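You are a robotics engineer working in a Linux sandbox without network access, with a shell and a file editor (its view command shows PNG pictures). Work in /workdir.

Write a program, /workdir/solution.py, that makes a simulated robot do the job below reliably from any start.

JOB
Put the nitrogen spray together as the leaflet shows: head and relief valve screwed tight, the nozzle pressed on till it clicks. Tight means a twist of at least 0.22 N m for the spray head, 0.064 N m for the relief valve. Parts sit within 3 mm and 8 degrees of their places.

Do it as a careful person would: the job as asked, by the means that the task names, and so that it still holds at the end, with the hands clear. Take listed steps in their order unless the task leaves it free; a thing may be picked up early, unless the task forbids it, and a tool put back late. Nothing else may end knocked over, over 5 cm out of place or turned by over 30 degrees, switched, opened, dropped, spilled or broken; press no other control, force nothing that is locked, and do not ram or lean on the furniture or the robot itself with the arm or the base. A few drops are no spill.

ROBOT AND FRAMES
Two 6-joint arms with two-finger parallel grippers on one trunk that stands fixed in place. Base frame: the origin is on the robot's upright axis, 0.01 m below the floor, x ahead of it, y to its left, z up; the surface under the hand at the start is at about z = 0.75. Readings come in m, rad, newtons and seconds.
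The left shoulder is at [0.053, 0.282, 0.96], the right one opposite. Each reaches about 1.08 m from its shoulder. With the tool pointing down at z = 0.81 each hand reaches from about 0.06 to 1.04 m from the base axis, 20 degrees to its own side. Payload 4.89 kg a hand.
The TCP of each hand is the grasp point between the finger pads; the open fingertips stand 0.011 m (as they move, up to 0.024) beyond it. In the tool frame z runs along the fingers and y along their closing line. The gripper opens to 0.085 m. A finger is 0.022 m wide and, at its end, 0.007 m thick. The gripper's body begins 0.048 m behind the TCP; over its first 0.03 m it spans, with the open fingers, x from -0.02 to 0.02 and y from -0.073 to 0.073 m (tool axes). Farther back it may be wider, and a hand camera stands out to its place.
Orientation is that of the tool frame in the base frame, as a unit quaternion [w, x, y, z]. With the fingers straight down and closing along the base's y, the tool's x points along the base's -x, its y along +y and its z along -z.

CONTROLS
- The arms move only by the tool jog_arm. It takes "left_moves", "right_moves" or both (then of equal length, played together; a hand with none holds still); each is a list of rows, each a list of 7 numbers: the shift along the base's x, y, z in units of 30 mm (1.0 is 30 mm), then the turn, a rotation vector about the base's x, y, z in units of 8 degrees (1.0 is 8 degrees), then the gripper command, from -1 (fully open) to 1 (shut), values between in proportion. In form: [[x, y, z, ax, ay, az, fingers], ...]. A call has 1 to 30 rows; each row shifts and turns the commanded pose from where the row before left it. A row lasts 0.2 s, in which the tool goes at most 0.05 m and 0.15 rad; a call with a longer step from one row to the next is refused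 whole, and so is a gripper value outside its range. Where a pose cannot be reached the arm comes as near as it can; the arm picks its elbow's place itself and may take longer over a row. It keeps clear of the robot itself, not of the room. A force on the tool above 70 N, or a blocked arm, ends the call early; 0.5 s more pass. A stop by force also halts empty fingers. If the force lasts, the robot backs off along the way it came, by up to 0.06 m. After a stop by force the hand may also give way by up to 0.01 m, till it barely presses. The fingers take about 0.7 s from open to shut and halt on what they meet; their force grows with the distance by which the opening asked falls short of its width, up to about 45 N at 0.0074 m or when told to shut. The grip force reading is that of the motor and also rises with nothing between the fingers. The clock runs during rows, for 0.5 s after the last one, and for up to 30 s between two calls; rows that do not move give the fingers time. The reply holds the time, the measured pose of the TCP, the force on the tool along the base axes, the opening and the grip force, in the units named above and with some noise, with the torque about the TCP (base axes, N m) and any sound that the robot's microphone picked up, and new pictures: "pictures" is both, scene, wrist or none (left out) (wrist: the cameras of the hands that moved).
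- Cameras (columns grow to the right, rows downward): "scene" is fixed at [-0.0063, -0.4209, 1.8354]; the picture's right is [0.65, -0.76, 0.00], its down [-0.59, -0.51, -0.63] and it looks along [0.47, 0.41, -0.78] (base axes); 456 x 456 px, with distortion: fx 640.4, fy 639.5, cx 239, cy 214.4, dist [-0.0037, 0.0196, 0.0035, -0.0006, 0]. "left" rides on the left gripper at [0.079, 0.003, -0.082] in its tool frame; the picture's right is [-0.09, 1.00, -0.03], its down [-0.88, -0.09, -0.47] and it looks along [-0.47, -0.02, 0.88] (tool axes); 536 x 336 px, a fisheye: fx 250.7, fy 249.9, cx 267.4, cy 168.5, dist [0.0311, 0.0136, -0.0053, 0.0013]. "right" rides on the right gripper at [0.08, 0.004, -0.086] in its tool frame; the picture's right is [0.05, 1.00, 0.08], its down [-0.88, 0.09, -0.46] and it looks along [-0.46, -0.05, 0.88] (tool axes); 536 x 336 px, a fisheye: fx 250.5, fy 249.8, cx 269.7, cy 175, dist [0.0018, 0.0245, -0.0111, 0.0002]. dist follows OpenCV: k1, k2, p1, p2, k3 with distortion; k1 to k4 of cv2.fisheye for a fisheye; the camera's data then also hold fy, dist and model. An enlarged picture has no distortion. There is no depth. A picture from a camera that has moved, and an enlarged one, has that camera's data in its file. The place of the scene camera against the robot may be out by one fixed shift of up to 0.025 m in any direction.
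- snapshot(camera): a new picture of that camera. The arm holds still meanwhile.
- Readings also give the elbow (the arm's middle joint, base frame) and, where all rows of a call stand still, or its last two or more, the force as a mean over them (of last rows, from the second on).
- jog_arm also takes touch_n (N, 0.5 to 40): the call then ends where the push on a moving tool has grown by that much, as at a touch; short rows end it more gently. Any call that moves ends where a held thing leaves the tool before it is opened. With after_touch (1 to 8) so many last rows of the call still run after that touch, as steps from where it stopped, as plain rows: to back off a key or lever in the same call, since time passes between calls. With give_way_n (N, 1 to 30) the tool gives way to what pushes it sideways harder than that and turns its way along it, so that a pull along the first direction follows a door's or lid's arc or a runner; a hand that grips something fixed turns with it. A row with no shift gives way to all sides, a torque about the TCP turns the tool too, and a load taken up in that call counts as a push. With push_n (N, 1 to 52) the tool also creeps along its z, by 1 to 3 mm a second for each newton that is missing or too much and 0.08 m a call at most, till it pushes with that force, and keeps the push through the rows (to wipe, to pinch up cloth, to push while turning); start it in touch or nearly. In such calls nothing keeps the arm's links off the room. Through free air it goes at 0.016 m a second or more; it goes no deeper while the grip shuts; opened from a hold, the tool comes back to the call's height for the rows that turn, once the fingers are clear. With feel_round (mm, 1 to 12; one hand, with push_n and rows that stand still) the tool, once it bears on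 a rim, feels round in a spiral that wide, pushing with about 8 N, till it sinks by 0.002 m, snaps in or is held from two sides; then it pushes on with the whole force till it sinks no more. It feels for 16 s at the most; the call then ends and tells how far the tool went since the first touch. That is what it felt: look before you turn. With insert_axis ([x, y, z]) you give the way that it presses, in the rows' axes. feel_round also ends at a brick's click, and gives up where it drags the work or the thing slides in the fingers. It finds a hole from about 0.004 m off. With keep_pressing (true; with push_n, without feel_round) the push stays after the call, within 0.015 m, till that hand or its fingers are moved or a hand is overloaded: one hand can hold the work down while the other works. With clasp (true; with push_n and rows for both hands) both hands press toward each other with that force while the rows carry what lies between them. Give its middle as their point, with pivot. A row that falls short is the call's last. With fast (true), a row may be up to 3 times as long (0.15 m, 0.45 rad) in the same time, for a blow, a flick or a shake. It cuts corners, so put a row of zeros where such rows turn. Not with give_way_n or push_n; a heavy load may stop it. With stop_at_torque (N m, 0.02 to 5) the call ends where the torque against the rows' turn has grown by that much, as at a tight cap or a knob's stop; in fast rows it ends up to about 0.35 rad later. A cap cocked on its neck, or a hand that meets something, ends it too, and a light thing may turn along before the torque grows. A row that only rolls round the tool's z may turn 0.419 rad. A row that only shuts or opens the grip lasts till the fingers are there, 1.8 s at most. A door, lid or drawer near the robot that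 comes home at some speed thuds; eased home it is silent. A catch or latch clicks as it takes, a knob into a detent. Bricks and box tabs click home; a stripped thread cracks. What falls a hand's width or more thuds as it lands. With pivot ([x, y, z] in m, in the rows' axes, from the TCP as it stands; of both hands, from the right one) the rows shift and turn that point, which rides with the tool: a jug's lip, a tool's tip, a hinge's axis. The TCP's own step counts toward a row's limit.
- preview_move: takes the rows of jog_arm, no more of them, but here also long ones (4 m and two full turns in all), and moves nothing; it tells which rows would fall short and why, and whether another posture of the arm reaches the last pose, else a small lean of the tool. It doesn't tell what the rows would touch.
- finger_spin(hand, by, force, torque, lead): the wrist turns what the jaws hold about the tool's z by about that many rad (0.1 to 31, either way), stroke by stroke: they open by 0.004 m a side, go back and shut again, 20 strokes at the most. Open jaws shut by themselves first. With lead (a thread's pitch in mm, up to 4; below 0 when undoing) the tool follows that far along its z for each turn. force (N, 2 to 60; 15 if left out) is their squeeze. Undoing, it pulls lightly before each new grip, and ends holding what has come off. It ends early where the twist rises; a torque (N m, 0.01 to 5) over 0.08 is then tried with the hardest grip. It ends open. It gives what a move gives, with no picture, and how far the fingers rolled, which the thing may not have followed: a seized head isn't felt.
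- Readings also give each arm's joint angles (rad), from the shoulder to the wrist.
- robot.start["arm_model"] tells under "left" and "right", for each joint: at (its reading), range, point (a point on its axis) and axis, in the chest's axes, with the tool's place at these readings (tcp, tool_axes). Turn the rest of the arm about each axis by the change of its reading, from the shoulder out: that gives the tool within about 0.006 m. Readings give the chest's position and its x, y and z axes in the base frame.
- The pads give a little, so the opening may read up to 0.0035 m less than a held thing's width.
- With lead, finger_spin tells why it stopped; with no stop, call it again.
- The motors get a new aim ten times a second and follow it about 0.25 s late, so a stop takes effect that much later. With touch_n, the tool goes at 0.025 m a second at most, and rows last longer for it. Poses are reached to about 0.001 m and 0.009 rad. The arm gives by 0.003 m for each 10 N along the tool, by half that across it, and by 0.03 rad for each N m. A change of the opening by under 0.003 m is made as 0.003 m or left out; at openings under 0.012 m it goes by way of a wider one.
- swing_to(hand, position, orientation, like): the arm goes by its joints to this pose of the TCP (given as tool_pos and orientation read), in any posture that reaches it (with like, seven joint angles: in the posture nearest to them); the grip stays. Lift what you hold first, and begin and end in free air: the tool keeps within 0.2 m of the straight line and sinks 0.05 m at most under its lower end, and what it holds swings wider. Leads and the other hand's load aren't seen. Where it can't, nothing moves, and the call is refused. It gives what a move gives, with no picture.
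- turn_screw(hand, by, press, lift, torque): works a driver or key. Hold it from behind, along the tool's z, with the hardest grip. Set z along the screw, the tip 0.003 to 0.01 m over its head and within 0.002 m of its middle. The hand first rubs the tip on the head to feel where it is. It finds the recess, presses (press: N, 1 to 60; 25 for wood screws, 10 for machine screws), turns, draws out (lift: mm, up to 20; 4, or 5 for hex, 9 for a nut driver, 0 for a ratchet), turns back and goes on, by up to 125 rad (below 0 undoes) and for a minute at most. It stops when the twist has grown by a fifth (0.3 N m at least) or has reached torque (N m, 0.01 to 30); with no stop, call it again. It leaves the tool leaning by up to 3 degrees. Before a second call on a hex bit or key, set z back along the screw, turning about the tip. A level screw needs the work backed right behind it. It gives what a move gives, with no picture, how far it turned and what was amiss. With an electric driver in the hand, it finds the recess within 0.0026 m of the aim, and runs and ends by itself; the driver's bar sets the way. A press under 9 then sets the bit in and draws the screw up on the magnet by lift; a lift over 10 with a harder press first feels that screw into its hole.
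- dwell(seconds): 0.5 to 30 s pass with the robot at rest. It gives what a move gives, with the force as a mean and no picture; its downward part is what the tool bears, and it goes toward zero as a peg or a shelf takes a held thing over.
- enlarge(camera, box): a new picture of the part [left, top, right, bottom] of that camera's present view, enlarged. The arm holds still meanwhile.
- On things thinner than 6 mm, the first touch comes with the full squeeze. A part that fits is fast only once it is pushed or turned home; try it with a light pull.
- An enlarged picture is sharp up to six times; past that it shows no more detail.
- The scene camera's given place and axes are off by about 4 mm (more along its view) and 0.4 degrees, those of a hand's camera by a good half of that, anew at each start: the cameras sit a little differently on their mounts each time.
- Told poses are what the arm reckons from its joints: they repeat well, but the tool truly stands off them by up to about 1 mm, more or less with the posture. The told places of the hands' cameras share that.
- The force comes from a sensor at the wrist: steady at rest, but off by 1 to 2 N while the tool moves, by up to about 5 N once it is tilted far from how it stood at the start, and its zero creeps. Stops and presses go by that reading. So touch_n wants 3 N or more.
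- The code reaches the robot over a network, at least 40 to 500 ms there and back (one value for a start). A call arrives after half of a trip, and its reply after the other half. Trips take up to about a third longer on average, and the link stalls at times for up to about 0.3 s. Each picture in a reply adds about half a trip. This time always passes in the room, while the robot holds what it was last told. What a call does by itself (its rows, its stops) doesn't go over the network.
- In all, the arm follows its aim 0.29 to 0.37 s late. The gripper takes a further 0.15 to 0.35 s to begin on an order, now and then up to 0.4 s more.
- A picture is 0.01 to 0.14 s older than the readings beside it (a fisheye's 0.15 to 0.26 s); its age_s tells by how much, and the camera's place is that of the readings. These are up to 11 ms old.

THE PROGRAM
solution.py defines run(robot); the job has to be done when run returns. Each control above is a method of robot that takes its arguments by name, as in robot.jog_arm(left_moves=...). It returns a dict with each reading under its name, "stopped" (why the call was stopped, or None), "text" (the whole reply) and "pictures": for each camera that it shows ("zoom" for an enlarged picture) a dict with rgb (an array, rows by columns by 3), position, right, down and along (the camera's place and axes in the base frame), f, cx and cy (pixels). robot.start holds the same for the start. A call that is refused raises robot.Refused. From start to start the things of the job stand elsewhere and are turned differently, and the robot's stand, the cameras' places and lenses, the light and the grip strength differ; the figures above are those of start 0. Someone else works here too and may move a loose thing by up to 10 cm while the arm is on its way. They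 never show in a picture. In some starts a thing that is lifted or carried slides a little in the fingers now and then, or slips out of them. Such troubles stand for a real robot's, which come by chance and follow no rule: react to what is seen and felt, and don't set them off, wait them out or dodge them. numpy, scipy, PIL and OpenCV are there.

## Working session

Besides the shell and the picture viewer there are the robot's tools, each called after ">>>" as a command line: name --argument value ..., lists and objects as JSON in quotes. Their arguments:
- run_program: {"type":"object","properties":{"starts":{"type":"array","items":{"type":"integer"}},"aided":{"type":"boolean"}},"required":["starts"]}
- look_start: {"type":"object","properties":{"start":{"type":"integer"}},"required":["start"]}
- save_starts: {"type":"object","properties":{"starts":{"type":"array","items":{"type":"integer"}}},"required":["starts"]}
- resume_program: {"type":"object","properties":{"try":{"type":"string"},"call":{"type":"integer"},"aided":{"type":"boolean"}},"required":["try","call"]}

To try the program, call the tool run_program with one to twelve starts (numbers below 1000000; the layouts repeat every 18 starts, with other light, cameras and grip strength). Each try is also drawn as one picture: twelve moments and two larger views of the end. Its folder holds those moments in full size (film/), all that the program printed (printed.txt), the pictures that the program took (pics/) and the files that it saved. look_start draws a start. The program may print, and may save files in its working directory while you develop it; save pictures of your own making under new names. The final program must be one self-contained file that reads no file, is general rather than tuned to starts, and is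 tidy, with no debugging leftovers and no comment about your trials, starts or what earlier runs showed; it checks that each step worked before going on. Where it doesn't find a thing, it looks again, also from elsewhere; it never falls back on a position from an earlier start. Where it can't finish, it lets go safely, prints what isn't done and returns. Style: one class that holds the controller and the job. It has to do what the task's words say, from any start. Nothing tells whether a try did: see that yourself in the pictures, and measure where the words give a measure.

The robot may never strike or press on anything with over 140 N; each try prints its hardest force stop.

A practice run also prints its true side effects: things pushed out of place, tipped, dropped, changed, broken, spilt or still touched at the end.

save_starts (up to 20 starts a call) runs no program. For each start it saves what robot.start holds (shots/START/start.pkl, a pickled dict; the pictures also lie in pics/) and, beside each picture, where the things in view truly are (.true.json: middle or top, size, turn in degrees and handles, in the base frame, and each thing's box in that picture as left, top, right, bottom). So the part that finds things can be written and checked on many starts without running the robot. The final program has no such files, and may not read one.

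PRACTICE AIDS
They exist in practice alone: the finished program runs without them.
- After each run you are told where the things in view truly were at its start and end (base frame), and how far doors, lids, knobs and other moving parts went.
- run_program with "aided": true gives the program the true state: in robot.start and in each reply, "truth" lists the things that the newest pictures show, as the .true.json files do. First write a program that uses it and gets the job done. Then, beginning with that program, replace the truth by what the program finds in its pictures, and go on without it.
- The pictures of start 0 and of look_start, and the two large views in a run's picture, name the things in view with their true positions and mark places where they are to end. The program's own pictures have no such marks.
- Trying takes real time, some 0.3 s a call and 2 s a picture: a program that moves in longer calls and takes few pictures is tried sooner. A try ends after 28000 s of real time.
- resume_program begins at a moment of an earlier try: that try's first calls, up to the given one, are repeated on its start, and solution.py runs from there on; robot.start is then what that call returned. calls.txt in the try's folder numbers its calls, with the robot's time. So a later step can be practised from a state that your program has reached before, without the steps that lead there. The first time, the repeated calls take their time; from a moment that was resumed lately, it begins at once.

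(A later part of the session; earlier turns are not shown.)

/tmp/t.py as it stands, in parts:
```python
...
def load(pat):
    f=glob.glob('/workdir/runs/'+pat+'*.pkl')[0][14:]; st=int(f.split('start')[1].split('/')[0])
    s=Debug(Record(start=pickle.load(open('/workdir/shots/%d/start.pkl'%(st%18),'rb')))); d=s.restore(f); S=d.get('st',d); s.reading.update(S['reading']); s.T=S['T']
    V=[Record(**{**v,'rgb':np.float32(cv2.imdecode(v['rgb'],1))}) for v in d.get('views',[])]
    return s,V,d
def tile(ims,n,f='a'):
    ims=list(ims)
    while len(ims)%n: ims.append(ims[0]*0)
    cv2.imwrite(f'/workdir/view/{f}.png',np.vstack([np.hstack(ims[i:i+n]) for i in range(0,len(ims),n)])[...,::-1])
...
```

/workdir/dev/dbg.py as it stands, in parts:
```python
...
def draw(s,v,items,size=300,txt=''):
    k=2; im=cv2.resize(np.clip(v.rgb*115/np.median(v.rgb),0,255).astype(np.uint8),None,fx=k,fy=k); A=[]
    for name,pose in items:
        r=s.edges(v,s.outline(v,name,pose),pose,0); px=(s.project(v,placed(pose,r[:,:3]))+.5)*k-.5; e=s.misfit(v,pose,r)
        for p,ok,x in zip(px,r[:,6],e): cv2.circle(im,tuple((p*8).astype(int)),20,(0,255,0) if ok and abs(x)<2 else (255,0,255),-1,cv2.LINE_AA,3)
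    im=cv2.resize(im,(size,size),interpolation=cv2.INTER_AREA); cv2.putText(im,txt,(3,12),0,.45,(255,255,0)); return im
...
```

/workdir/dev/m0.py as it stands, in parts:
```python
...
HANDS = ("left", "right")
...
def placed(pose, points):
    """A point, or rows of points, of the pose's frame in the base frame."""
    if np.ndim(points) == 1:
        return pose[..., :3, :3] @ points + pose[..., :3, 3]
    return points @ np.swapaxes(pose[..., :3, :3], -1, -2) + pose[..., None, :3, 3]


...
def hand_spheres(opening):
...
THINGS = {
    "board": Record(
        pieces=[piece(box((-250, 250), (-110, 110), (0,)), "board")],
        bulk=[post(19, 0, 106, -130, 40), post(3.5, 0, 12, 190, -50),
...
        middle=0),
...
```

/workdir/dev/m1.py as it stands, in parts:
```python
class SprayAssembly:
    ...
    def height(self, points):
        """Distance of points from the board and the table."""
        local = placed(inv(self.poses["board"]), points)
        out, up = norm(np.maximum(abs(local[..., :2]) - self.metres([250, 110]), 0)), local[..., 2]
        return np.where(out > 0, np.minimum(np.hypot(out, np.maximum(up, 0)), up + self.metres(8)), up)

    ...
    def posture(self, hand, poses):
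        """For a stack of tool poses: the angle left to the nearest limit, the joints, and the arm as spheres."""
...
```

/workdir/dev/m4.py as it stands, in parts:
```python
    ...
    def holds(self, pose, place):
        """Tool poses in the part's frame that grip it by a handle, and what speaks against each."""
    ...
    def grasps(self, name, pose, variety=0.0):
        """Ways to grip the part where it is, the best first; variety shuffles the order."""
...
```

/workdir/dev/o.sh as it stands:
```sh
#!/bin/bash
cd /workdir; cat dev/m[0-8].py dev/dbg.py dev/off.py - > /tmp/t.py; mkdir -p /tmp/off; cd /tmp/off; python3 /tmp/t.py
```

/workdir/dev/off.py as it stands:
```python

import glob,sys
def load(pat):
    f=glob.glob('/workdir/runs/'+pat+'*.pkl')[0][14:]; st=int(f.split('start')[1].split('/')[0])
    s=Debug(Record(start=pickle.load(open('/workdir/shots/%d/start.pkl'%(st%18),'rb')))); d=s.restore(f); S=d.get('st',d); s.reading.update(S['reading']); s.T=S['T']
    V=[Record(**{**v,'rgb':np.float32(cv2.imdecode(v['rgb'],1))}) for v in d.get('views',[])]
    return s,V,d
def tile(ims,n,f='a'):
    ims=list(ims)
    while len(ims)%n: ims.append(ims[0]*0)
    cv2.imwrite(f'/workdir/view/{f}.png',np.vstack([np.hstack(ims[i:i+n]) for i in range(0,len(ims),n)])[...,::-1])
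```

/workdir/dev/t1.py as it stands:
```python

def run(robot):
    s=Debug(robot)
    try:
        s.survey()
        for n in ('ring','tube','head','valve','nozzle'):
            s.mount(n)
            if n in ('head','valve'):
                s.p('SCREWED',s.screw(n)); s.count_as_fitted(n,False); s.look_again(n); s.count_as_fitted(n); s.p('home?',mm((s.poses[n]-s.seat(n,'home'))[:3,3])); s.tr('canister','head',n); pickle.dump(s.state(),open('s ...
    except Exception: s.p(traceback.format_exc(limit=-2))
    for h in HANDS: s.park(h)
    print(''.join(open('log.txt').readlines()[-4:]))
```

View /workdir/view/a.png

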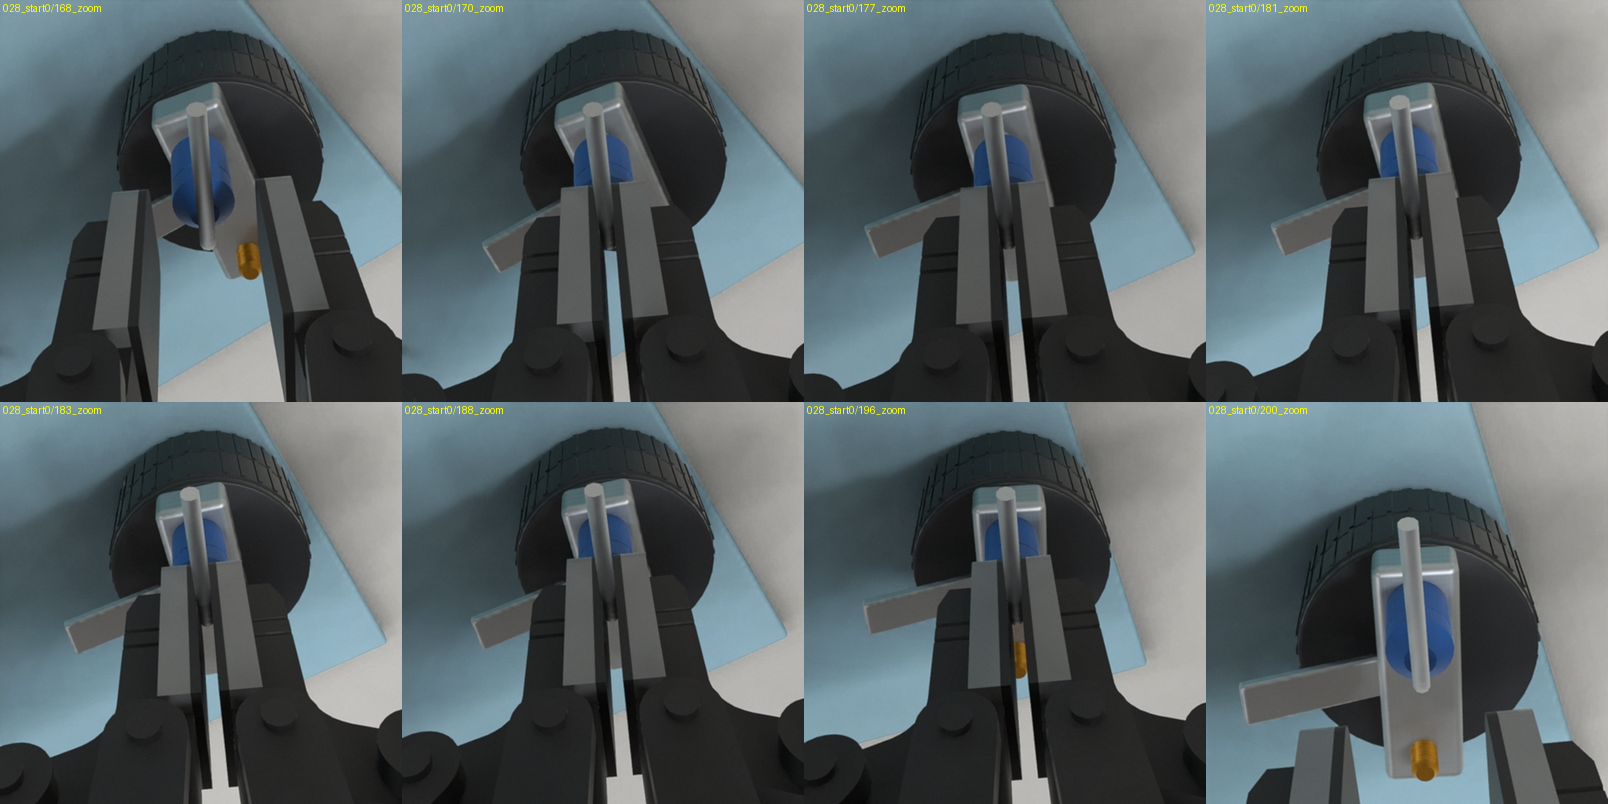

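```bash
cd /workdir; dev/o.sh <<'E'
s,V,d=load('026_start4/46'); n='nozzle'; P=s.poses[n]; B=s.poses['board']
print(placed(inv(B),P[:3,3])/s.scale*1000,(inv(B)@P)[:3,:3].T, placed(inv(B),s.poses['canister'][:3,3])/s.scale*1000)
print(len(s.grasps(n,P)))
for place in THINGS[n].handles:
    H,c=s.holds(P,place); G=P@H; sp=hand_spheres(.024)
    for h,g in zip(H,G):
        pts=placed(g,sp[:,:3]); o=[]
        for k in s.solids:
            gap=s.gap(pts,[j for j in s.solids if j!=k])-sp[:,3]
            if gap.min()<.01: o.append((k,round(gap.min()*1000,1),int(gap.argmin())))
        print(place.kind,'tilt %.0f cam %.1f'%(np.degrees(np.arcsin(-h[2,2])),h[2,0]),'h %.1f'%((s.height(pts)-sp[:,3]).min()*1000),[round(float(s.posture(x,g[None]).slack[0]),2) for x in HANDS],str(o).replace('np.float64',''))
print(len(sp))
tile([draw(s,v,[(n,P)],500) for v in V]+[draw(s,v,[],500) for v in load('026_start4/01')[1][2:5]],3)
E
```

```text
[-66.9909   0.7121   6.4875] [[ 0.2965 -0.9301 -0.2167]
 [ 0.0768 -0.203   0.9762]
 [-0.9519 -0.3061  0.0112]] [  4.263 -46.008   0.   ]
0
across tilt -40 cam -0.8 h 1.6 [0.61, 0.46] [('canister', (-27.6), 52), ('nozzle', (6.0), 25), ('ring', (-8.0), 68), ('tube', (-7.5), 54), ('head', (-5.4), 68)]
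across tilt -40 cam -0.8 h -4.4 [0.61, 0.46] [('canister', (-28.8), 52), ('nozzle', (6.0), 19), ('ring', (-5.6), 68), ('tube', (-7.6), 54), ('head', (-1.9), 70)]
across tilt -40 cam 0.8 h 1.6 [0.39, 0.46] [('canister', (-27.6), 55), ('nozzle', (6.0), 26), ('ring', (-8.0), 69), ('tube', (-7.5), 53), ('head', (-5.4), 69)]
across tilt -40 cam 0.8 h -4.4 [0.39, 0.46] [('canister', (-28.8), 55), ('nozzle', (6.0), 16), ('ring', (-5.6), 69), ('tube', (-7.6), 53), ('head', (-1.9), 70)]
across tilt -20 cam -0.9 h 1.6 [0.68, 0.64] [('canister', (-12.3), 52), ('nozzle', (6.0), 25), ('ring', (-4.6), 68), ('tube', (8.1), 68), ('head', (-5.0), 68)]
across tilt -20 cam -0.9 h -4.3 [0.68, 0.64] [('canister', (-12.2), 52), ('nozzle', (6.0), 29), ('ring', (-5.0), 68), ('tube', (8.4), 70), ('head', (-6.0), 71)]
across tilt -20 cam 0.9 h 1.6 [0.42, 0.64] [('canister', (-12.3), 55), ('nozzle', (6.0), 26), ('ring', (-4.6), 69), ('tube', (8.1), 69), ('head', (-5.0), 69)]
across tilt -20 cam 0.9 h -4.3 [0.42, 0.64] [('canister', (-12.2), 55), ('nozzle', (6.0), 30), ('ring', (-5.0), 69), ('tube', (8.4), 70), ('head', (-6.0), 71)]
across tilt -0 cam -1.0 h 1.4 [0.47, 0.7] [('board', (0.8), 51), ('nozzle', (6.0), 25), ('head', (7.7), 71)]
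across tilt -0 cam -1.0 h -4.4 [0.48, 0.7] [('board', (0.7), 51), ('nozzle', (6.0), 22), ('head', (7.3), 71)]
across tilt -0 cam 1.0 h 1.4 [0.39, 0.7] [('board', (0.8), 48), ('nozzle', (6.0), 26), ('head', (7.7), 71)]
across tilt -0 cam 1.0 h -4.4 [0.39, 0.7] [('board', (0.7), 48), ('nozzle', (6.0), 21), ('head', (7.3), 71)]
across tilt 20 cam -0.9 h 1.6 [-0.22, 0.65] [('board', (-24.9), 51), ('nozzle', (6.1), 18)]
across tilt 20 cam -0.9 h -4.1 [-0.22, 0.65] [('board', (-24.9), 51), ('nozzle', (6.0), 24)]
across tilt 20 cam 0.9 h 1.6 [-0.22, 0.65] [('board', (-24.9), 48), ('nozzle', (6.1), 17)]
across tilt 20 cam 0.9 h -4.1 [-0.22, 0.65] [('board', (-24.9), 48), ('nozzle', (6.0), 27)]
across tilt 35 cam -0.8 h 1.6 [-0.22, 0.56] [('board', (-18.9), 49), ('nozzle', (6.0), 26)]
across tilt 35 cam -0.8 h -4.1 [-0.22, 0.56] [('board', (-18.8), 49), ('nozzle', (6.0), 16)]
across tilt 35 cam 0.8 h 1.6 [-0.22, 0.56] [('board', (-18.9), 50), ('nozzle', (6.0), 25)]
across tilt 35 cam 0.8 h -4.1 [-0.22, 0.56] [('board', (-18.8), 50), ('nozzle', (6.0), 19)]
across tilt 48 cam -0.7 h 1.6 [-0.22, 0.46] [('board', (-13.5), 45), ('nozzle', (6.0), 26)]
across tilt 48 cam -0.7 h -4.2 [-0.22, 0.46] [('board', (-13.5), 45), ('nozzle', (5.7), 34)]
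across tilt 48 cam 0.7 h 1.6 [-0.22, 0.46] [('board', (-13.5), 46), ('nozzle', (6.0), 25)]
across tilt 48 cam 0.7 h -4.2 [-0.22, 0.46] [('board', (-13.5), 46), ('nozzle', (5.7), 33)]
across tilt 58 cam -0.5 h 1.5 [-0.22, 0.38] [('board', (-10.0), 41), ('nozzle', (6.0), 27)]
across tilt 58 cam -0.5 h -4.4 [-0.22, 0.39] [('board', (-10.0), 41), ('nozzle', (4.8), 38)]
across tilt 58 cam 0.5 h -21.5 [-0.22, 0.38] [('board', (-10.0), 42), ('nozzle', (6.0), 24)]
across tilt 58 cam 0.5 h -27.4 [-0.22, 0.39] [('board', (-10.0), 42), ('nozzle', (4.8), 37)]
across tilt 75 cam -0.3 h -2.9 [-0.22, 0.28] [('board', (-8.3), 41), ('nozzle', (3.5), 38)]
across tilt 75 cam -0.3 h -8.8 [-0.22, 0.28] [('board', (-8.3), 41), ('nozzle', (-2.0), 38)]
across tilt 75 cam 0.3 h -62.9 [-0.22, 0.23] [('board', (-8.3), 42), ('nozzle', (3.5), 37)]
across tilt 75 cam 0.3 h -68.8 [-0.22, 0.23] [('board', (-8.3), 42), ('nozzle', (-2.0), 37)]
across tilt 90 cam -0.0 h -42.3 [-0.22, -0.22] [('board', (-10.3), 68), ('nozzle', (-1.1), 38)]
across tilt 90 cam -0.0 h -48.3 [-0.22, -0.22] [('board', (-12.3), 68), ('nozzle', (-1.7), 38)]
across tilt 90 cam 0.0 h -96.7 [-0.22, -0.22] [('board', (-10.3), 69), ('nozzle', (-1.1), 37)]
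across tilt 90 cam 0.0 h -102.6 [-0.22, -0.22] [('board', (-12.3), 69), ('nozzle', (-1.7), 37)]
spout tilt 4 cam -0.3 h -1.3 [-0.22, 0.67] [('canister', (2.1), 52), ('nozzle', (7.1), 8), ('ring', (3.8), 52), ('head', (6.8), 52)]
spout tilt 4 cam -0.3 h -8.0 [-0.22, 0.68] [('board', (7.6), 74), ('canister', (2.1), 52), ('nozzle', (7.3), 28), ('ring', (7.3), 52)]
spout tilt 4 cam 0.3 h -1.3 [-0.22, -0.14] [('canister', (2.1), 55), ('nozzle', (7.1), 11), ('ring', (3.8), 55), ('head', (6.8), 55)]
spout tilt 4 cam 0.3 h -8.0 [-0.22, -0.14] [('board', (8.5), 32), ('canister', (2.1), 55), ('nozzle', (7.3), 31), ('ring', (7.3), 55)]
spout tilt 4 cam -0.3 h -3.4 [-0.22, 0.61] [('canister', (3.4), 52), ('ring', (5.9), 52), ('head', (9.2), 52)]
spout tilt 4 cam -0.3 h -8.1 [-0.22, 0.62] [('board', (8.3), 35), ('canister', (3.2), 52), ('ring', (8.2), 52)]
spout tilt 4 cam 0.3 h -3.4 [-0.22, -0.14] [('canister', (3.4), 55), ('ring', (5.9), 55), ('head', (9.2), 55)]
spout tilt 4 cam 0.3 h -8.1 [-0.22, -0.14] [('board', (8.3), 32), ('canister', (3.2), 55), ('ring', (8.2), 55)]
75
```

View /workdir/view/a.png

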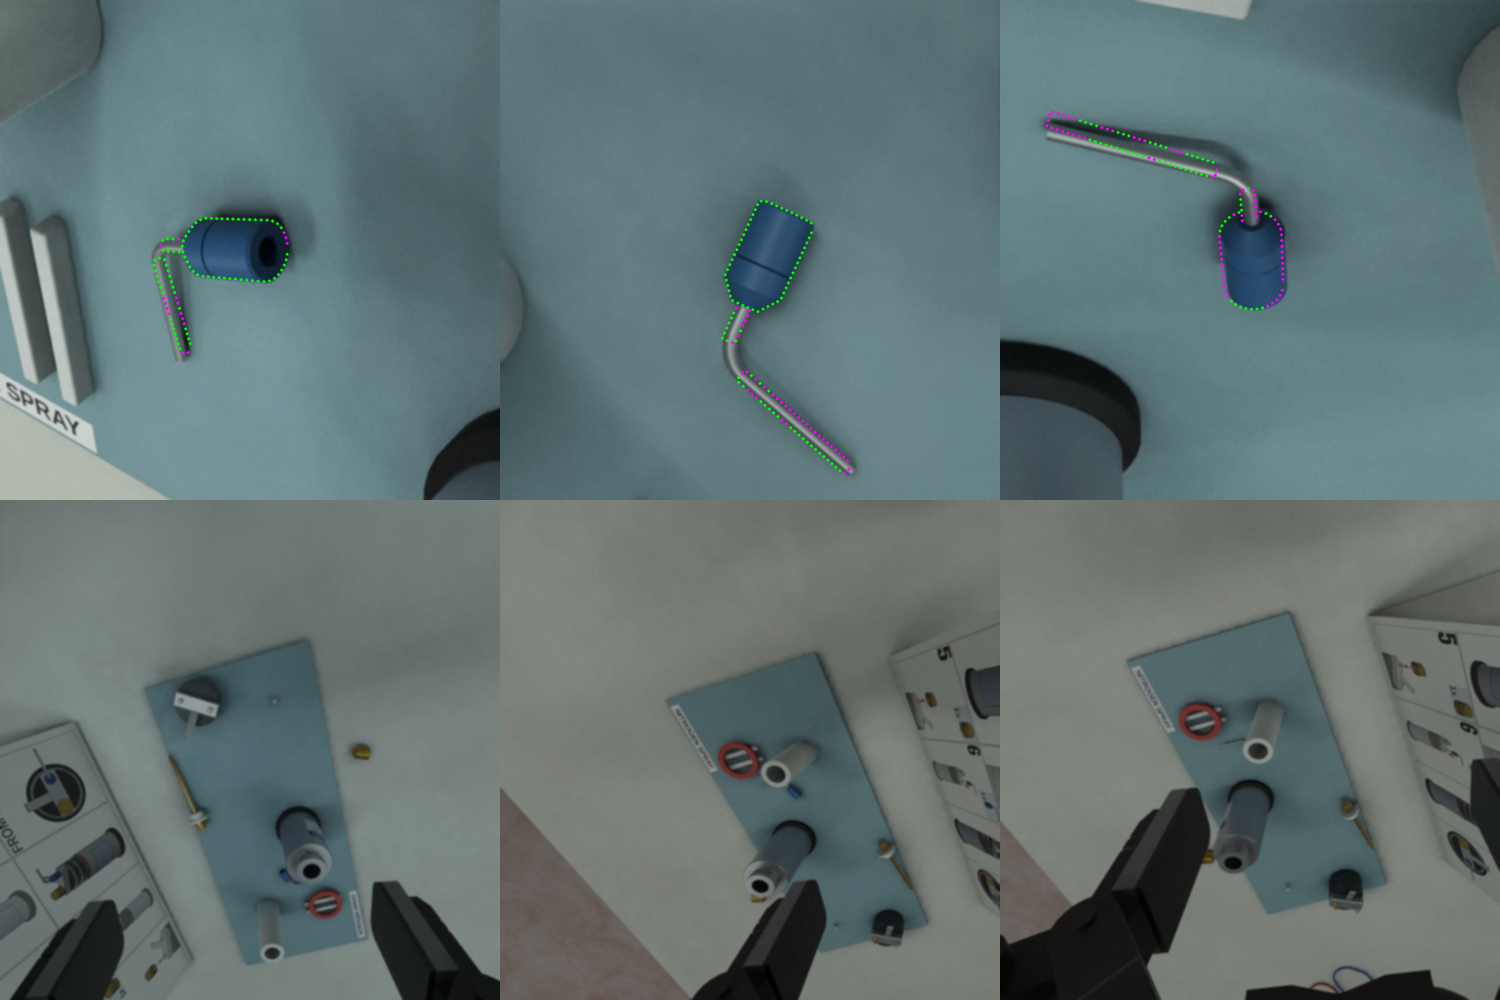

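```bash
cd /workdir/dev && wc -l m*.py dbg.py t1.py && cat m0.py
```

```text
  258 m0.py
  267 m1.py
  241 m2.py
  211 m3.py
  274 m4.py
   68 m5.py
   95 dbg.py
   12 t1.py
 1426 total
"""Assembles the nitrogen spray: sealing ring, dip tube, head, relief valve, nozzle."""

import heapq
import itertools
from types import SimpleNamespace as Record

import cv2
import numpy as np
from numpy import pi, radians
from numpy.linalg import inv
from scipy import ndimage
from scipy.optimize import least_squares
from scipy.spatial import ConvexHull, KDTree
from scipy.spatial.transform import Rotation

X, Y, Z = np.eye(3)
HANDS = ("left", "right")
OTHER = {"left": "right", "right": "left"}
WIDE_OPEN = 0.085
HALF_FINGER = 0.011
PAD_SPHERES = 40
ARM_GIVE = 0.0003  # m per N along the tool
LEAFLET_WIDTH, LEAFLET_HEIGHT = 0.42, 0.265
SPOUT_ROOT, SPOUT_AXIS = np.array([[3.9, 0, 35.2], [0.948, 0, 0.317]])  # on the nozzle, mm
RING_WALL = 22.3  # mm from its middle
GOOD_MATCH = 0.42  # share of a thing's outline that has to lie on edges of the pictures

# Motions that a fit may use: rows of a shift and a turn, in base axes.
ANY_WAY = np.eye(6)
SHIFT, SLIDE, SLIDE_AND_TURN, UPRIGHT = (ANY_WAY[rows] for rows in ([0, 1, 2], [0, 1], [0, 1, 5], [0, 1, 2, 5]))


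def norm(v):
    return np.sqrt(dot(v, v))


def dot(a, b):
    return np.einsum("...i,...i", a, b)


def unit(v):
    return v / np.maximum(norm(v), 1e-12)[..., None]


def heading(angle):
    return np.stack([np.cos(angle), np.sin(angle), np.zeros_like(angle, float)], axis=-1)


def angles(count):
    return np.arange(count) * 2 * pi / count


def bearing(v):
    return np.arctan2(v[..., 1], v[..., 0])


def wrap(angle):
    return (angle + pi) % (2 * pi) - pi


def directions(count, rises):
    """Straight up, and count directions all round for each angle over the horizon, in degrees."""
    return np.vstack([Z, *[np.cos(rise) * heading(angles(count)) + np.sin(rise) * Z for rise in radians(rises)]])


def turned(vector):
    return Rotation.from_rotvec(vector).as_matrix()


def turn_between(a, b):
    """Rotation vector, in base axes, that takes pose a to pose b."""
    return Rotation.from_matrix(b[..., :3, :3] @ np.swapaxes(a[..., :3, :3], -1, -2)).as_rotvec()


def pose_of(place=np.zeros(3), axes=np.eye(3)):
    """4 x 4 pose, or a stack of them."""
    place = np.asarray(place, float)
    pose = np.zeros(np.broadcast_shapes(place.shape[:-1], axes.shape[:-2]) + (4, 4))
    pose[..., :3, :3], pose[..., :3, 3], pose[..., 3, 3] = axes, place, 1
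    return pose


def camera_pose(picture):
    return pose_of(picture["position"], np.array([picture[axis] for axis in ("right", "down", "along")]).T)


def axes_of(z, x):
    """Axes with the given z, and x as near to the given x as may be."""
    z, x = np.broadcast_arrays(unit(z), x)
    y = unit(np.cross(z, x))
    return np.stack([np.cross(y, z), y, z], axis=-1)


def shifted(pose, shift):
    return pose_of(pose[..., :3, 3] + shift, pose[..., :3, :3])


def spun(pose, angle):
    """The pose turned about its own z."""
    return pose @ pose_of(axes=turned(np.multiply.outer(angle, Z)))


def placed(pose, points):
    """A point, or rows of points, of the pose's frame in the base frame."""
    if np.ndim(points) == 1:
        return pose[..., :3, :3] @ points + pose[..., :3, 3]
    return points @ np.swapaxes(pose[..., :3, :3], -1, -2) + pose[..., None, :3, 3]


def grid(low, high, step):
    return np.stack(np.meshgrid(*[np.arange(a, b, step) for a, b in zip(low, high)], indexing="ij"), axis=-1)


def cylinder_gap(points, start, end, radius):
    """Signed distance of points from a flat-ended cylinder."""
    length, off = norm(end - start), points - (start + end) / 2
    along = off @ (end - start) / length
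    out = np.sqrt(np.abs(dot(off, off) - along ** 2)) - radius
    along = np.abs(along) - length / 2
    return np.where((out > 0) & (along > 0), np.sqrt(out ** 2 + along ** 2), np.maximum(out, along))


def hidden_by(faces, eye, points):
    """Whether a convex body lies between the eye and each point."""
    a, b = faces[:, :3] @ eye + faces[:, 3] - 0.0003, points @ faces[:, :3].T + faces[:, 3] - 0.0003
    share = a / (a - b + 1e-12)
    return np.where(b < a, share, 0).max(axis=1) < np.minimum(np.where(b > a, share, 1).min(axis=1), 1)


def sample(image, pixels):
    return cv2.remap(image, np.float32(pixels), None, cv2.INTER_LINEAR, borderMode=cv2.BORDER_REPLICATE)


def finger_length(opening):
    """How far the fingertips stand beyond the TCP."""
    return np.interp(opening, [0, 0.008, 0.02, 0.04, 0.06, 0.085], [0.0238, 0.0242, 0.0239, 0.0223, 0.0187, 0.0106])


def hand_spheres(opening):
    """Gripper and camera as rows of x, y, z, radius in the tool frame; the first PAD_SPHERES are the pads."""
    half, tip = opening / 2, finger_length(opening)
    swing = np.interp(opening, [0, WIDE_OPEN], [0.68, -0.12])
    knuckle = np.array([0.0306 + 0.0317 * np.cos(swing), -0.084 + 0.0317 * np.sin(swing)])
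    outer, inner = np.array([half + 0.0253, tip - 0.051]), np.array([half + 0.0078, tip - 0.045])
    quarter = [(x, half + y, tip - 0.0005, 0.0005) for x in (0.0035, 0.0105) for y in (0.0005, 0.0065)]
    quarter += [(x, half + 0.0035, tip - back, 0.0037) for x in (0.0025, 0.0073) for back in (0.0037, 0.010)]
    quarter += [(0.006, half + r, tip - back, r) for back, r in ((0.018, 0.0055), (0.029, 0.0065))]
    quarter += [(0.006, *p, 0.008) for p in np.linspace(outer, knuckle, 4)]
    quarter += [(0.012, *p, 0.008) for p in np.linspace(inner, (0.0127, -0.077), 4)[:3]]
    spheres = [(i * x, j * y, z, r) for x, y, z, r in quarter for i in (1, -1) for j in (1, -1)]
    spheres += [(0, y, -0.085, 0.029) for y in (0.017, -0.017)]
    spheres += [(0, 0, -0.104, 0.042), (0, 0, -0.13, 0.043), (-0.036, 0, -0.125, 0.02)]
    spheres += [(0.055, 0, -0.112, 0.017), (0.085, 0, -0.096, 0.025)]
    return np.array(spheres)


def hand_boxes(opening):
    """Corners of boxes, in the tool frame, that cover the gripper in a picture."""
    half, tip = 500 * opening, 1000 * finger_length(opening)
    boxes = [box((-42, 42), (-45, 45), (-140, -78)), box((-21, 21), (-45, 45), (-80, -62))]
    for side in (1, -1):
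        boxes += [np.vstack([box((-11.5, 11.5), (side * (half - 0.3), side * (half + thick)), (z,))
                             for z, thick in ((tip + 0.5, 8), (tip - 45, 17))]),
                  box((-21, 21), (side * (half + 1), side * (half + 45)), (-85, tip - 37))]
    return boxes


def lathe(*profile, foot=(0, 0, 0), axis=Z):
    """Points of a round body, from (radius, height) pairs; all in mm."""
    around = heading(angles(48)) @ axes_of(axis, Y).T
    return np.vstack([foot + radius * around + height * axis for radius, height in profile]) / 1000


def box(xs, ys, zs):
    return np.array(list(itertools.product(xs, ys, zs))) / 1000


def piece(points, tint=None, outlined=True):
    """A convex piece of a thing, the colour that sets it off from its ground, and whether its outline shows."""
    solid = np.ptp(points, axis=0).min() > 0
    faces = np.unique(ConvexHull(points).equations.round(6), axis=0) if solid else None
    return Record(points=points, faces=faces, tint=tint, outlined=outlined)


def post(radius, low, high, x=0, y=0):
    return (x, y, low), (x, y, high), radius


def handle(width, front, tilts=(-40, -20, 0, 20, 35, 48, 58, 75, 90), kind="across", early=0, to_mount=False):
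    """A place to grip a part by; in mm and degrees.

    front is the height of the fingertips on the part, tilts are those of the fingers from square to its axis,
    and early is how far over its seat it has to be let go, if it can be mounted in this grip.
    """
    return Record(width=width, front=front, tilts=tilts, kind=kind, early=early, to_mount=to_mount)


# The things at full size, in mm, each upright on its own origin.
#   pieces: what the cameras see; bulk: cylinders to keep clear of; middle: height of its coloured part's middle;
#   span: its largest extent; handles: places to grip it by, the best first;
#   rests: rises of its axis, in degrees, at which it can be put down;
#   seat: the thing it goes on, the place there, and the heights at which it is clear above the seat,
#   is about to enter it, rests on it loosely and is home.
THINGS = {
    "board": Record(
        pieces=[piece(box((-250, 250), (-110, 110), (0,)), "board")],
        bulk=[post(19, 0, 106, -130, 40), post(3.5, 0, 12, 190, -50),
              ((-154, -85, 3), (-154, -16, 3), 4), ((-136, -85, 3), (-136, -16, 3), 4)],
        middle=0),
    "canister": Record(
        pieces=[piece(lathe((10.9, 121)), "dark"), piece(lathe((18, 104), (18, 120.6)), outlined=False),
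                piece(lathe((29, 0), (29, 101), (26, 104)), outlined=False)],
        bulk=[post(34, 0, 9), post(29.5, 0, 103), post(18, 103, 121)],
        middle=121, span=60),
    "ring": Record(
        pieces=[piece(lathe((27, 0.2), (27.5, 0.7), (27.5, 4.3), (27, 4.8)), "red")],
        bulk=[post(27.5, 0, 5)],
        middle=2.5, span=55, rests=[90],
        handles=[handle(10.3, 1, kind="wall", early=15, to_mount=True)],
        seat=Record(on="canister", x=0, clear=133, mouth=121, loose=105, home=105)),
    "tube": Record(
        pieces=[piece(lathe((1.7, 0), (2.8, 1), (2.8, 89)), "brass"),
                piece(lathe((6.25, 100.7), (6.25, 115.5)), "brass"),
                piece(lathe((14.8, 98), (14.8, 100.7))), piece(lathe((8.5, 89), (10.35, 91), (10.35, 98)))],
        bulk=[post(2.8, 0, 89), post(10.4, 89, 98), post(14.8, 98, 100.7), post(6.25, 100.7, 116)],
        middle=65, span=116, rests=[7],
        handles=[handle(12.5, 102.5, to_mount=True), *[handle(5.6, front) for front in (63, 40, 17)]],
        seat=Record(on="canister", x=0, clear=135, mouth=32, loose=23, home=23)),
    "head": Record(
        pieces=[piece(lathe((28.2, 0), (28.2, 31.3), (26.7, 32.8)), "dark"),
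                piece(box((-26, 26), (-7.8, 7.8), (33.2, 45.4))),
                piece(lathe((2.9, 45.8), (2.9, 53.3), (2, 54.3), foot=(-18, 0, 0)), "brass"),
                piece(lathe((2.9, 45.8), (2.9, 54.1), (2, 55.1), foot=(18, 0, 0))),
                piece(np.vstack([box((-4.5, 4.5), (7,), (41.7, 42.3)), box((-4.5, 4.5), (37.1,), (51.6, 52.2))]))],
        bulk=[post(28, 0, 33), ((-26, 0, 38), (26, 0, 38), 9), post(3, 45, 55, -18), post(3, 45, 55, 18),
              ((-2.5, 7, 40), (-2.5, 38, 50), 2.3), ((2.5, 7, 40), (2.5, 38, 50), 2.3)],
        middle=18, span=75, rests=[90, 0], handles=[handle(55, 9, to_mount=True)],
        thread=Record(pitch=2.5, width=54, front=34, opening=90, push=15, drag=0.1, final_push=38, final_torque=0.31),
        seat=Record(on="canister", x=0, clear=150, mouth=124, loose=115.4, home=110)),
    "valve": Record(
        pieces=[piece(lathe((8.6, 0), (9.3, 0.7), (9.1, 10), (8.8, 18.8), (5.5, 20.8), (0, 22.3)), "brass"),
                piece(lathe((3.2, -0.35)))],
        bulk=[post(9, 0, 22)],
        middle=10.5, span=24, rests=[0, 90],
        handles=[handle(18, 2, to_mount=True), *[handle(22, front, [0], "endwise") for front in (-11, -17, -5)]],
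        thread=Record(pitch=1, width=18, front=6, opening=27, push=8, drag=0.06, final_push=16, final_torque=0.1),
        seat=Record(on="head", x=-18, clear=65, mouth=54.3, loose=51.8, home=45.5)),
    "nozzle": Record(
        pieces=[piece(lathe((5.7, 0), (6.3, 0.6), (6.3, 17.6), (3, 21.8)), "blue"),
                piece(lathe((1.4, 20), (1.4, 30))),
                piece(lathe((1.4, 2), (1.4, 34), foot=SPOUT_ROOT, axis=SPOUT_AXIS))],
        bulk=[post(6.3, 0, 20), post(1.5, 20, 34), ((1, 0, 34), (37, 0, 46), 1.5)],
        middle=10, span=55, rests=[0, 90],
        handles=[handle(12.6, 2, to_mount=True), *[handle(2.8, front, [0], "spout") for front in (5, 16)]],
        seat=Record(on="head", x=18, clear=66, mouth=55.1, loose=50, home=45.5)),
}
```

```bash
cd /workdir/dev && cat m1.py
```

```text
class SprayAssembly:
    """Controls both arms and their cameras, and does the job."""

    def __init__(self, robot):
        self.robot = robot
        self.reading = dict(robot.start)
        self.random = np.random.default_rng(0)
        self.arms = {hand: self.measure_arm(hand) for hand in HANDS}
        self.scale = 0.96  # size of the things against THINGS, till it is measured
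        self.poses = {"board": pose_of(0.77 * Z)}
        self.leaflet = np.array([[-1, 0, 0, -0.33], [0, 0, 1, 1.02]])  # till it is found, all room over the table
        self.solids = {}
        self.shapes = {name: thing.pieces for name, thing in THINGS.items()}
        self.fitted = {}  # poses of the parts on the canister, in its frame
        self.sounds = ""

    # ---------------------------------------------------------------- what stands where

    def metres(self, millimetres):
        return np.multiply(millimetres, self.scale / 1000)

    @property
    def floor(self):
        return self.poses["board"][2, 3]

    def middle(self, name, pose):
        return placed(pose, self.metres(THINGS[name].middle * Z))

    def note(self, name, pose):
        self.poses[name] = pose
        self.solids[name] = [(*placed(pose, self.metres([start, end])), self.metres(radius))
                             for start, end, radius in THINGS[name].bulk]
        if name == "canister":
            for part, place in self.fitted.items():
                self.note(part, pose @ place)

    def count_as_fitted(self, name, fitted=True):
        """Makes the part one with the canister, for the cameras too, or loose again."""
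        self.fitted[name] = inv(self.poses["canister"]) @ self.poses[name]
        if not fitted:
            del self.fitted[name]
        self.shapes["canister"] = THINGS["canister"].pieces + [
            piece(placed(place, self.scale * each.points) / self.scale, each.tint)
            for part, place in self.fitted.items() for each in THINGS[part].pieces if each.faces is not None]

    def spheres(self, name, pose):
        """The thing as rows of x, y, z, radius."""
        rows = []
        for start, end, radius in THINGS[name].bulk:
            size = min(radius, norm(np.subtract(end, start)) / 2)
            inset = size * unit(np.subtract(end, start))
            points = np.linspace(start + inset, end - inset, 2 if size < radius else 6)
            points = points[:, None] + (radius - size) * heading(angles(8 if size < radius else 1))
            rows.append(np.insert(placed(pose, self.metres(points.reshape(-1, 3))), 3, self.metres(size), axis=1))
        return np.vstack(rows)

    def height(self, points):
        """Distance of points from the board and the table."""
        local = placed(inv(self.poses["board"]), points)
        out, up = norm(np.maximum(abs(local[..., :2]) - self.metres([250, 110]), 0)), local[..., 2]
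        return np.where(out > 0, np.minimum(np.hypot(out, np.maximum(up, 0)), up + self.metres(8)), up)

    def gap(self, points, ignore=()):
        """Distance of points from the things that stand on the table."""
        gap = (points @ self.leaflet[:, :3].T - self.leaflet[:, 3]).max(axis=-1)
        for name, cylinders in self.solids.items():
            for cylinder in cylinders if name not in ignore else ():
                gap = np.minimum(gap, cylinder_gap(points, *cylinder))
        return gap

    # ---------------------------------------------------------------- arms

    def measure_arm(self, hand):
        model, picture = self.reading["arm_model"][hand], self.reading["pictures"][hand]
        base, shoulder, _, elbow, forearm_end, knuckle, _ = np.array(model["point"])
        across = np.array(model["axis"][1])
        tcp, along = np.array(model["tcp"]), np.array(model["tool_axes"][2])
        return Record(
            base=base + self.reading["chest position"], offset=(knuckle - base) @ across,
            upper=norm(np.cross(elbow - shoulder, across)), fore=norm(np.cross(forearm_end - elbow, across)),
            link=norm(np.cross(tcp - knuckle, along)), length=(tcp - knuckle) @ along,
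            opening=WIDE_OPEN, held=None, hold=None,
            lens=picture, mount=inv(self.tool(hand)) @ camera_pose(picture), correction=np.eye(4), white=np.ones(3))

    def tool(self, hand):
        w, x, y, z = self.reading[f"{hand}_orientation"]
        return pose_of(self.reading[f"{hand}_tool_pos"], Rotation.from_quat([x, y, z, w]).as_matrix())

    def width(self, hand):
        return self.reading[f"{hand}_gripper_width"]

    def nearer_first(self, point):
        return sorted(HANDS, key=lambda hand: norm(point - self.arms[hand].base))

    def posture(self, hand, poses):
        """For a stack of tool poses: the angle left to the nearest limit, the joints, and the arm as spheres."""
        arm = self.arms[hand]
        side = np.sign(arm.offset)
        x, z = poses[:, :3, 0], poses[:, :3, 2]
        centre = poses[:, :3, 3] - arm.length * z
        off = centre - arm.base
        pan = bearing(off) - np.arcsin(np.clip(arm.offset / norm(off[:, :2]), -1, 1))
        ahead, inward = heading(pan), side * heading(pan + pi / 2)
        link = side * unit(np.cross(z, inward))
        knuckle = centre - arm.link * link
        out, up = dot(knuckle - arm.base, ahead), knuckle[:, 2] - arm.base[2]
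        fold = np.arccos(np.clip((out ** 2 + up ** 2 - arm.upper ** 2 - arm.fore ** 2)
                                 / (2 * arm.upper * arm.fore), -1, 1))
        lean = np.arctan2(out, up) - np.arctan2(arm.fore * np.sin(fold), arm.upper + arm.fore * np.cos(fold))
        nod = lean + fold + np.arctan2(link[:, 2], dot(link, ahead))
        bend = np.arccos(np.clip(dot(z, inward), -1, 1))
        roll = np.arctan2(dot(np.cross(x, link), z), -dot(x, link))
        slack = np.min([fold - 0.22, 2.6 - fold, 4.55 - nod, 5 * (out - 0.15), np.sin(bend) - 0.3, 2.96 - abs(roll)], 0)

        elbow = arm.base + arm.upper * (np.sin(lean)[:, None] * ahead + np.cos(lean)[:, None] * Z)
        wide = abs(arm.offset) * inward
        links = [(arm.base + wide, elbow + wide, 0.066, 9), (elbow + 1.25 * wide, elbow, 0.078, 4),
                 (elbow, knuckle - wide, 0.056, 10), (knuckle - 1.2 * wide, knuckle, 0.054, 5),
                 (knuckle - 0.025 * link, centre, 0.054, 4), (centre - 0.025 * z, centre + 0.085 * z, 0.05, 4)]
        points = np.concatenate([np.linspace(a, b, count, axis=1) for a, b, _, count in links], axis=1)
        radii = np.concatenate([[radius] * count for *_, radius, count in links])
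        return Record(slack=slack, joints=np.stack([pan, lean, fold, nod, bend, roll], axis=-1), roll=roll,
                      points=points, radii=radii)

    def arm_gap(self, hand, points):
        """Distance of points from an arm as it stands."""
        pose, spheres = self.tool(hand), hand_spheres(self.width(hand))
        arm = self.posture(hand, pose[None])
        centres = np.vstack([arm.points[0], placed(pose, spheres[:, :3])])
        square = dot(points, points)[..., None] - 2 * points @ centres.T + dot(centres, centres)
        return (np.sqrt(np.abs(square)) - np.append(arm.radii, spheres[:, 3])).min(axis=-1)

    def clearance(self, hand, poses, slack=0.0):
        """Free room round arm, hand and load at each pose of a journey; -1 where it is out of reach."""
        arm, spheres = self.arms[hand], hand_spheres(self.width(hand))
        if arm.held:
            spheres = np.vstack([spheres, self.spheres(arm.held, inv(arm.hold))])
        body = self.posture(hand, poses)
        points = np.concatenate([placed(poses, spheres[:, :3]), body.points], axis=1)
        gap = np.min([self.gap(points, [arm.held]), self.height(points), self.arm_gap(OTHER[hand], points) - 0.02], 0)
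        return np.where(body.slack > slack, (gap - np.append(spheres[:, 3], body.radii)).min(axis=1), -1)

    def elbow_room(self, hand, poses, opening, ignore=()):
        """Room to spare at each working pose, where the pads may come close to things; below 0 if there is none."""
        spheres, body = hand_spheres(opening), self.posture(hand, poses)
        points = np.concatenate([placed(poses, spheres[:, :3]), body.points], axis=1)
        radii = np.append(spheres[:, 3], body.radii)
        pad, gap, height = np.arange(len(radii)) < PAD_SPHERES, self.gap(points, ignore) - radii, self.height(points) - radii
        spare = np.where(pad, 4 * (gap + 0.001), np.minimum(gap, height) - np.where(radii > 0.01, 0.01, 0.002))
        return np.where((body.slack > 0.06) & (height.min(axis=1) > 0), spare.min(axis=1), -1)

    def effort(self, hand, poses):
        """A measure of how far the arm has to move to each pose."""
        joints = self.posture(hand, np.array([self.tool(hand), *poses])).joints
        return abs(joints[1:] - joints[0]) @ [0.5, 0.3, 0.2, 0.15, 0.25, 0.25]

    def line(self, hand, start, end, step=0.012):
        """Poses along a straight line, rolling the way round that the wrist allows."""
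        a, b = start[:3, 2], end[:3, 2]
        swing = unit(np.cross(a, b)) * np.arctan2(norm(np.cross(a, b)), a @ b)
        rest = (turned(swing) @ start[:3, :3]).T @ end[:3, :3]
        wrist = np.diff(self.posture(hand, np.array([start, end])).roll)[0]
        roll = wrist + wrap(bearing(rest[:, 0]) - wrist)
        shift = end[:3, 3] - start[:3, 3]
        count = int(max(norm(shift), 0.22 * np.hypot(norm(swing), roll)) / step) + 1
        share = np.linspace(0, 1, count + 1)[:, None]
        return spun(pose_of(start[:3, 3] + share * shift, turned(share * swing) @ start[:3, :3]), share[:, 0] * roll)

    def route(self, hand, goal):
        """Corners of a free way to the goal, or None."""
        ends, base = np.array([self.tool(hand), goal]), self.arms[hand].base
        slack = min(self.posture(hand, ends).slack[0] - 0.02, 0)
        room = self.clearance(hand, ends, slack)
        if room[1] < 0.003:
            return None
        nodes = []
        for end in ends:
            nodes += [shifted(end, -0.05 * end[:3, 2])]
            for lift, pull in ((0.04, 0), (0.09, 0), (0.15, 0), (0.22, 0), (0.09, 0.08), (0.2, 0.1), (0.3, 0.2)):
                nodes += list(pose_of(end[:3, 3] + lift * Z + pull * unit(base - end[:3, 3]), ends[:, :3, :3]))
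        for _ in range(30):
            place = ends[self.random.integers(2), :3, 3] + self.random.uniform([-0.25, -0.25, 0], [0.1, 0.25, 0.3])
            nodes += [pose_of(place, axes_of(-Z, heading(self.random.uniform(-pi, pi))))]
        nodes = np.array(nodes)
        nodes = np.concatenate([ends, nodes[self.clearance(hand, nodes) > 0.02]])
        cost = norm(nodes[:, None, :3, 3] - nodes[:, :3, 3]) + 0.03
        cost += 0.1 * np.array([norm(turn_between(node, nodes)) for node in nodes])
        queue, done = [(0, 0, [0])], set()
        while queue:
            _, spent, way = heapq.heappop(queue)
            if way[-1] in done:
                continue
            if len(way) > 1:
                poses = self.line(hand, nodes[way[-2]], nodes[way[-1]])
                from_ends = norm(poses[:, None, :3, 3] - ends[:, :3, 3])
                need = np.minimum((room - 0.002 + 0.1 * from_ends).min(axis=1), 0.018)
                if any((self.clearance(hand, poses[::skip], slack) < need[::skip]).any() for skip in (4, 1)):
                    continue
            if way[-1] == 1:
                return nodes[way[1:]]
            done.add(way[-1])
            for k in set(range(len(nodes))) - done:
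                further = spent + cost[way[-1], k]
                heapq.heappush(queue, (further + cost[k, 1], further, way + [k]))
        return None

    def call(self, control, **arguments):
        reply = getattr(self.robot, control)(**arguments)
        self.reading.update(reply)
        self.sounds += "".join(line for line in reply["text"].splitlines() if line.startswith("heard"))
        return reply

    def follow(self, hand, poses, rest=1, **options):
        """Jogs through the poses, then stands still for some rows; returns why it stopped early, or ""."""
        poses = [self.tool(hand), *poses]
        poses = np.array(poses + poses[-1:] * rest)
        rows = np.column_stack([np.diff(poses[:, :3, 3], axis=0) / 0.03,
                                turn_between(poses[:-1], poses[1:]) / radians(8),
                                np.full(len(poses) - 1, 1 - 2 * self.arms[hand].opening / WIDE_OPEN)])
        for batch in np.array_split(rows, -(-len(rows) // 30)):
            stopped = self.call("jog_arm", **{f"{hand}_moves": batch.tolist()}, **options)["stopped"]
            if stopped:
                return stopped
        return ""

    def move(self, hand, *corners, step=0.03, **options):
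        """Straight lines from corner to corner."""
        corners = [self.tool(hand), *corners]
        poses = np.concatenate([self.line(hand, a, b, step) for a, b in zip(corners, corners[1:])])
        return self.follow(hand, poses[1:], **options)

    def rise(self, hand, by, **options):
        return self.move(hand, shifted(self.tool(hand), by * Z), **{"step": 0.012, **options})

    def settle(self, hand, goal, within=0.0005):
        for _ in range(6):
            if norm((self.tool(hand) - goal)[:3, 3] * [1, 1, 0.6]) < within or self.move(hand, goal, touch_n=6):
                break

    def travel(self, hand, goal, **options):
        """Goes to the goal by a free way; tells whether it got there."""
        corners = self.route(hand, goal)
        return (corners is not None and not self.move(hand, *corners, **options)
                and norm((self.tool(hand) - goal)[:3, 3]) < 0.015)

    def go_to_best(self, hand, poses, cost):
        """Travels to the cheapest of the poses that is free; returns its index, or None."""
        order, tries = np.argsort(cost), 0
        for first in range(0, len(order), 30):
            batch = order[first:first + 30]
            for index in batch[self.clearance(hand, poses[batch]) > 0.025][:1]:
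                if self.travel(hand, poses[index], rest=5):
                    return index
                tries += 1
                if tries == 4:
                    return None
        return None

    def grip(self, hand, opening):
        self.arms[hand].opening = float(np.clip(opening, 0, WIDE_OPEN))
        self.follow(hand, [])
        return self.width(hand)

    def park(self, hand):
        goal = pose_of([0.55, 0.55 * np.sign(self.arms[hand].base[1]), 1.12], axes_of(-Z, -X))
        return norm((self.tool(hand) - goal)[:3, 3]) < 0.02 or self.travel(hand, goal)
```

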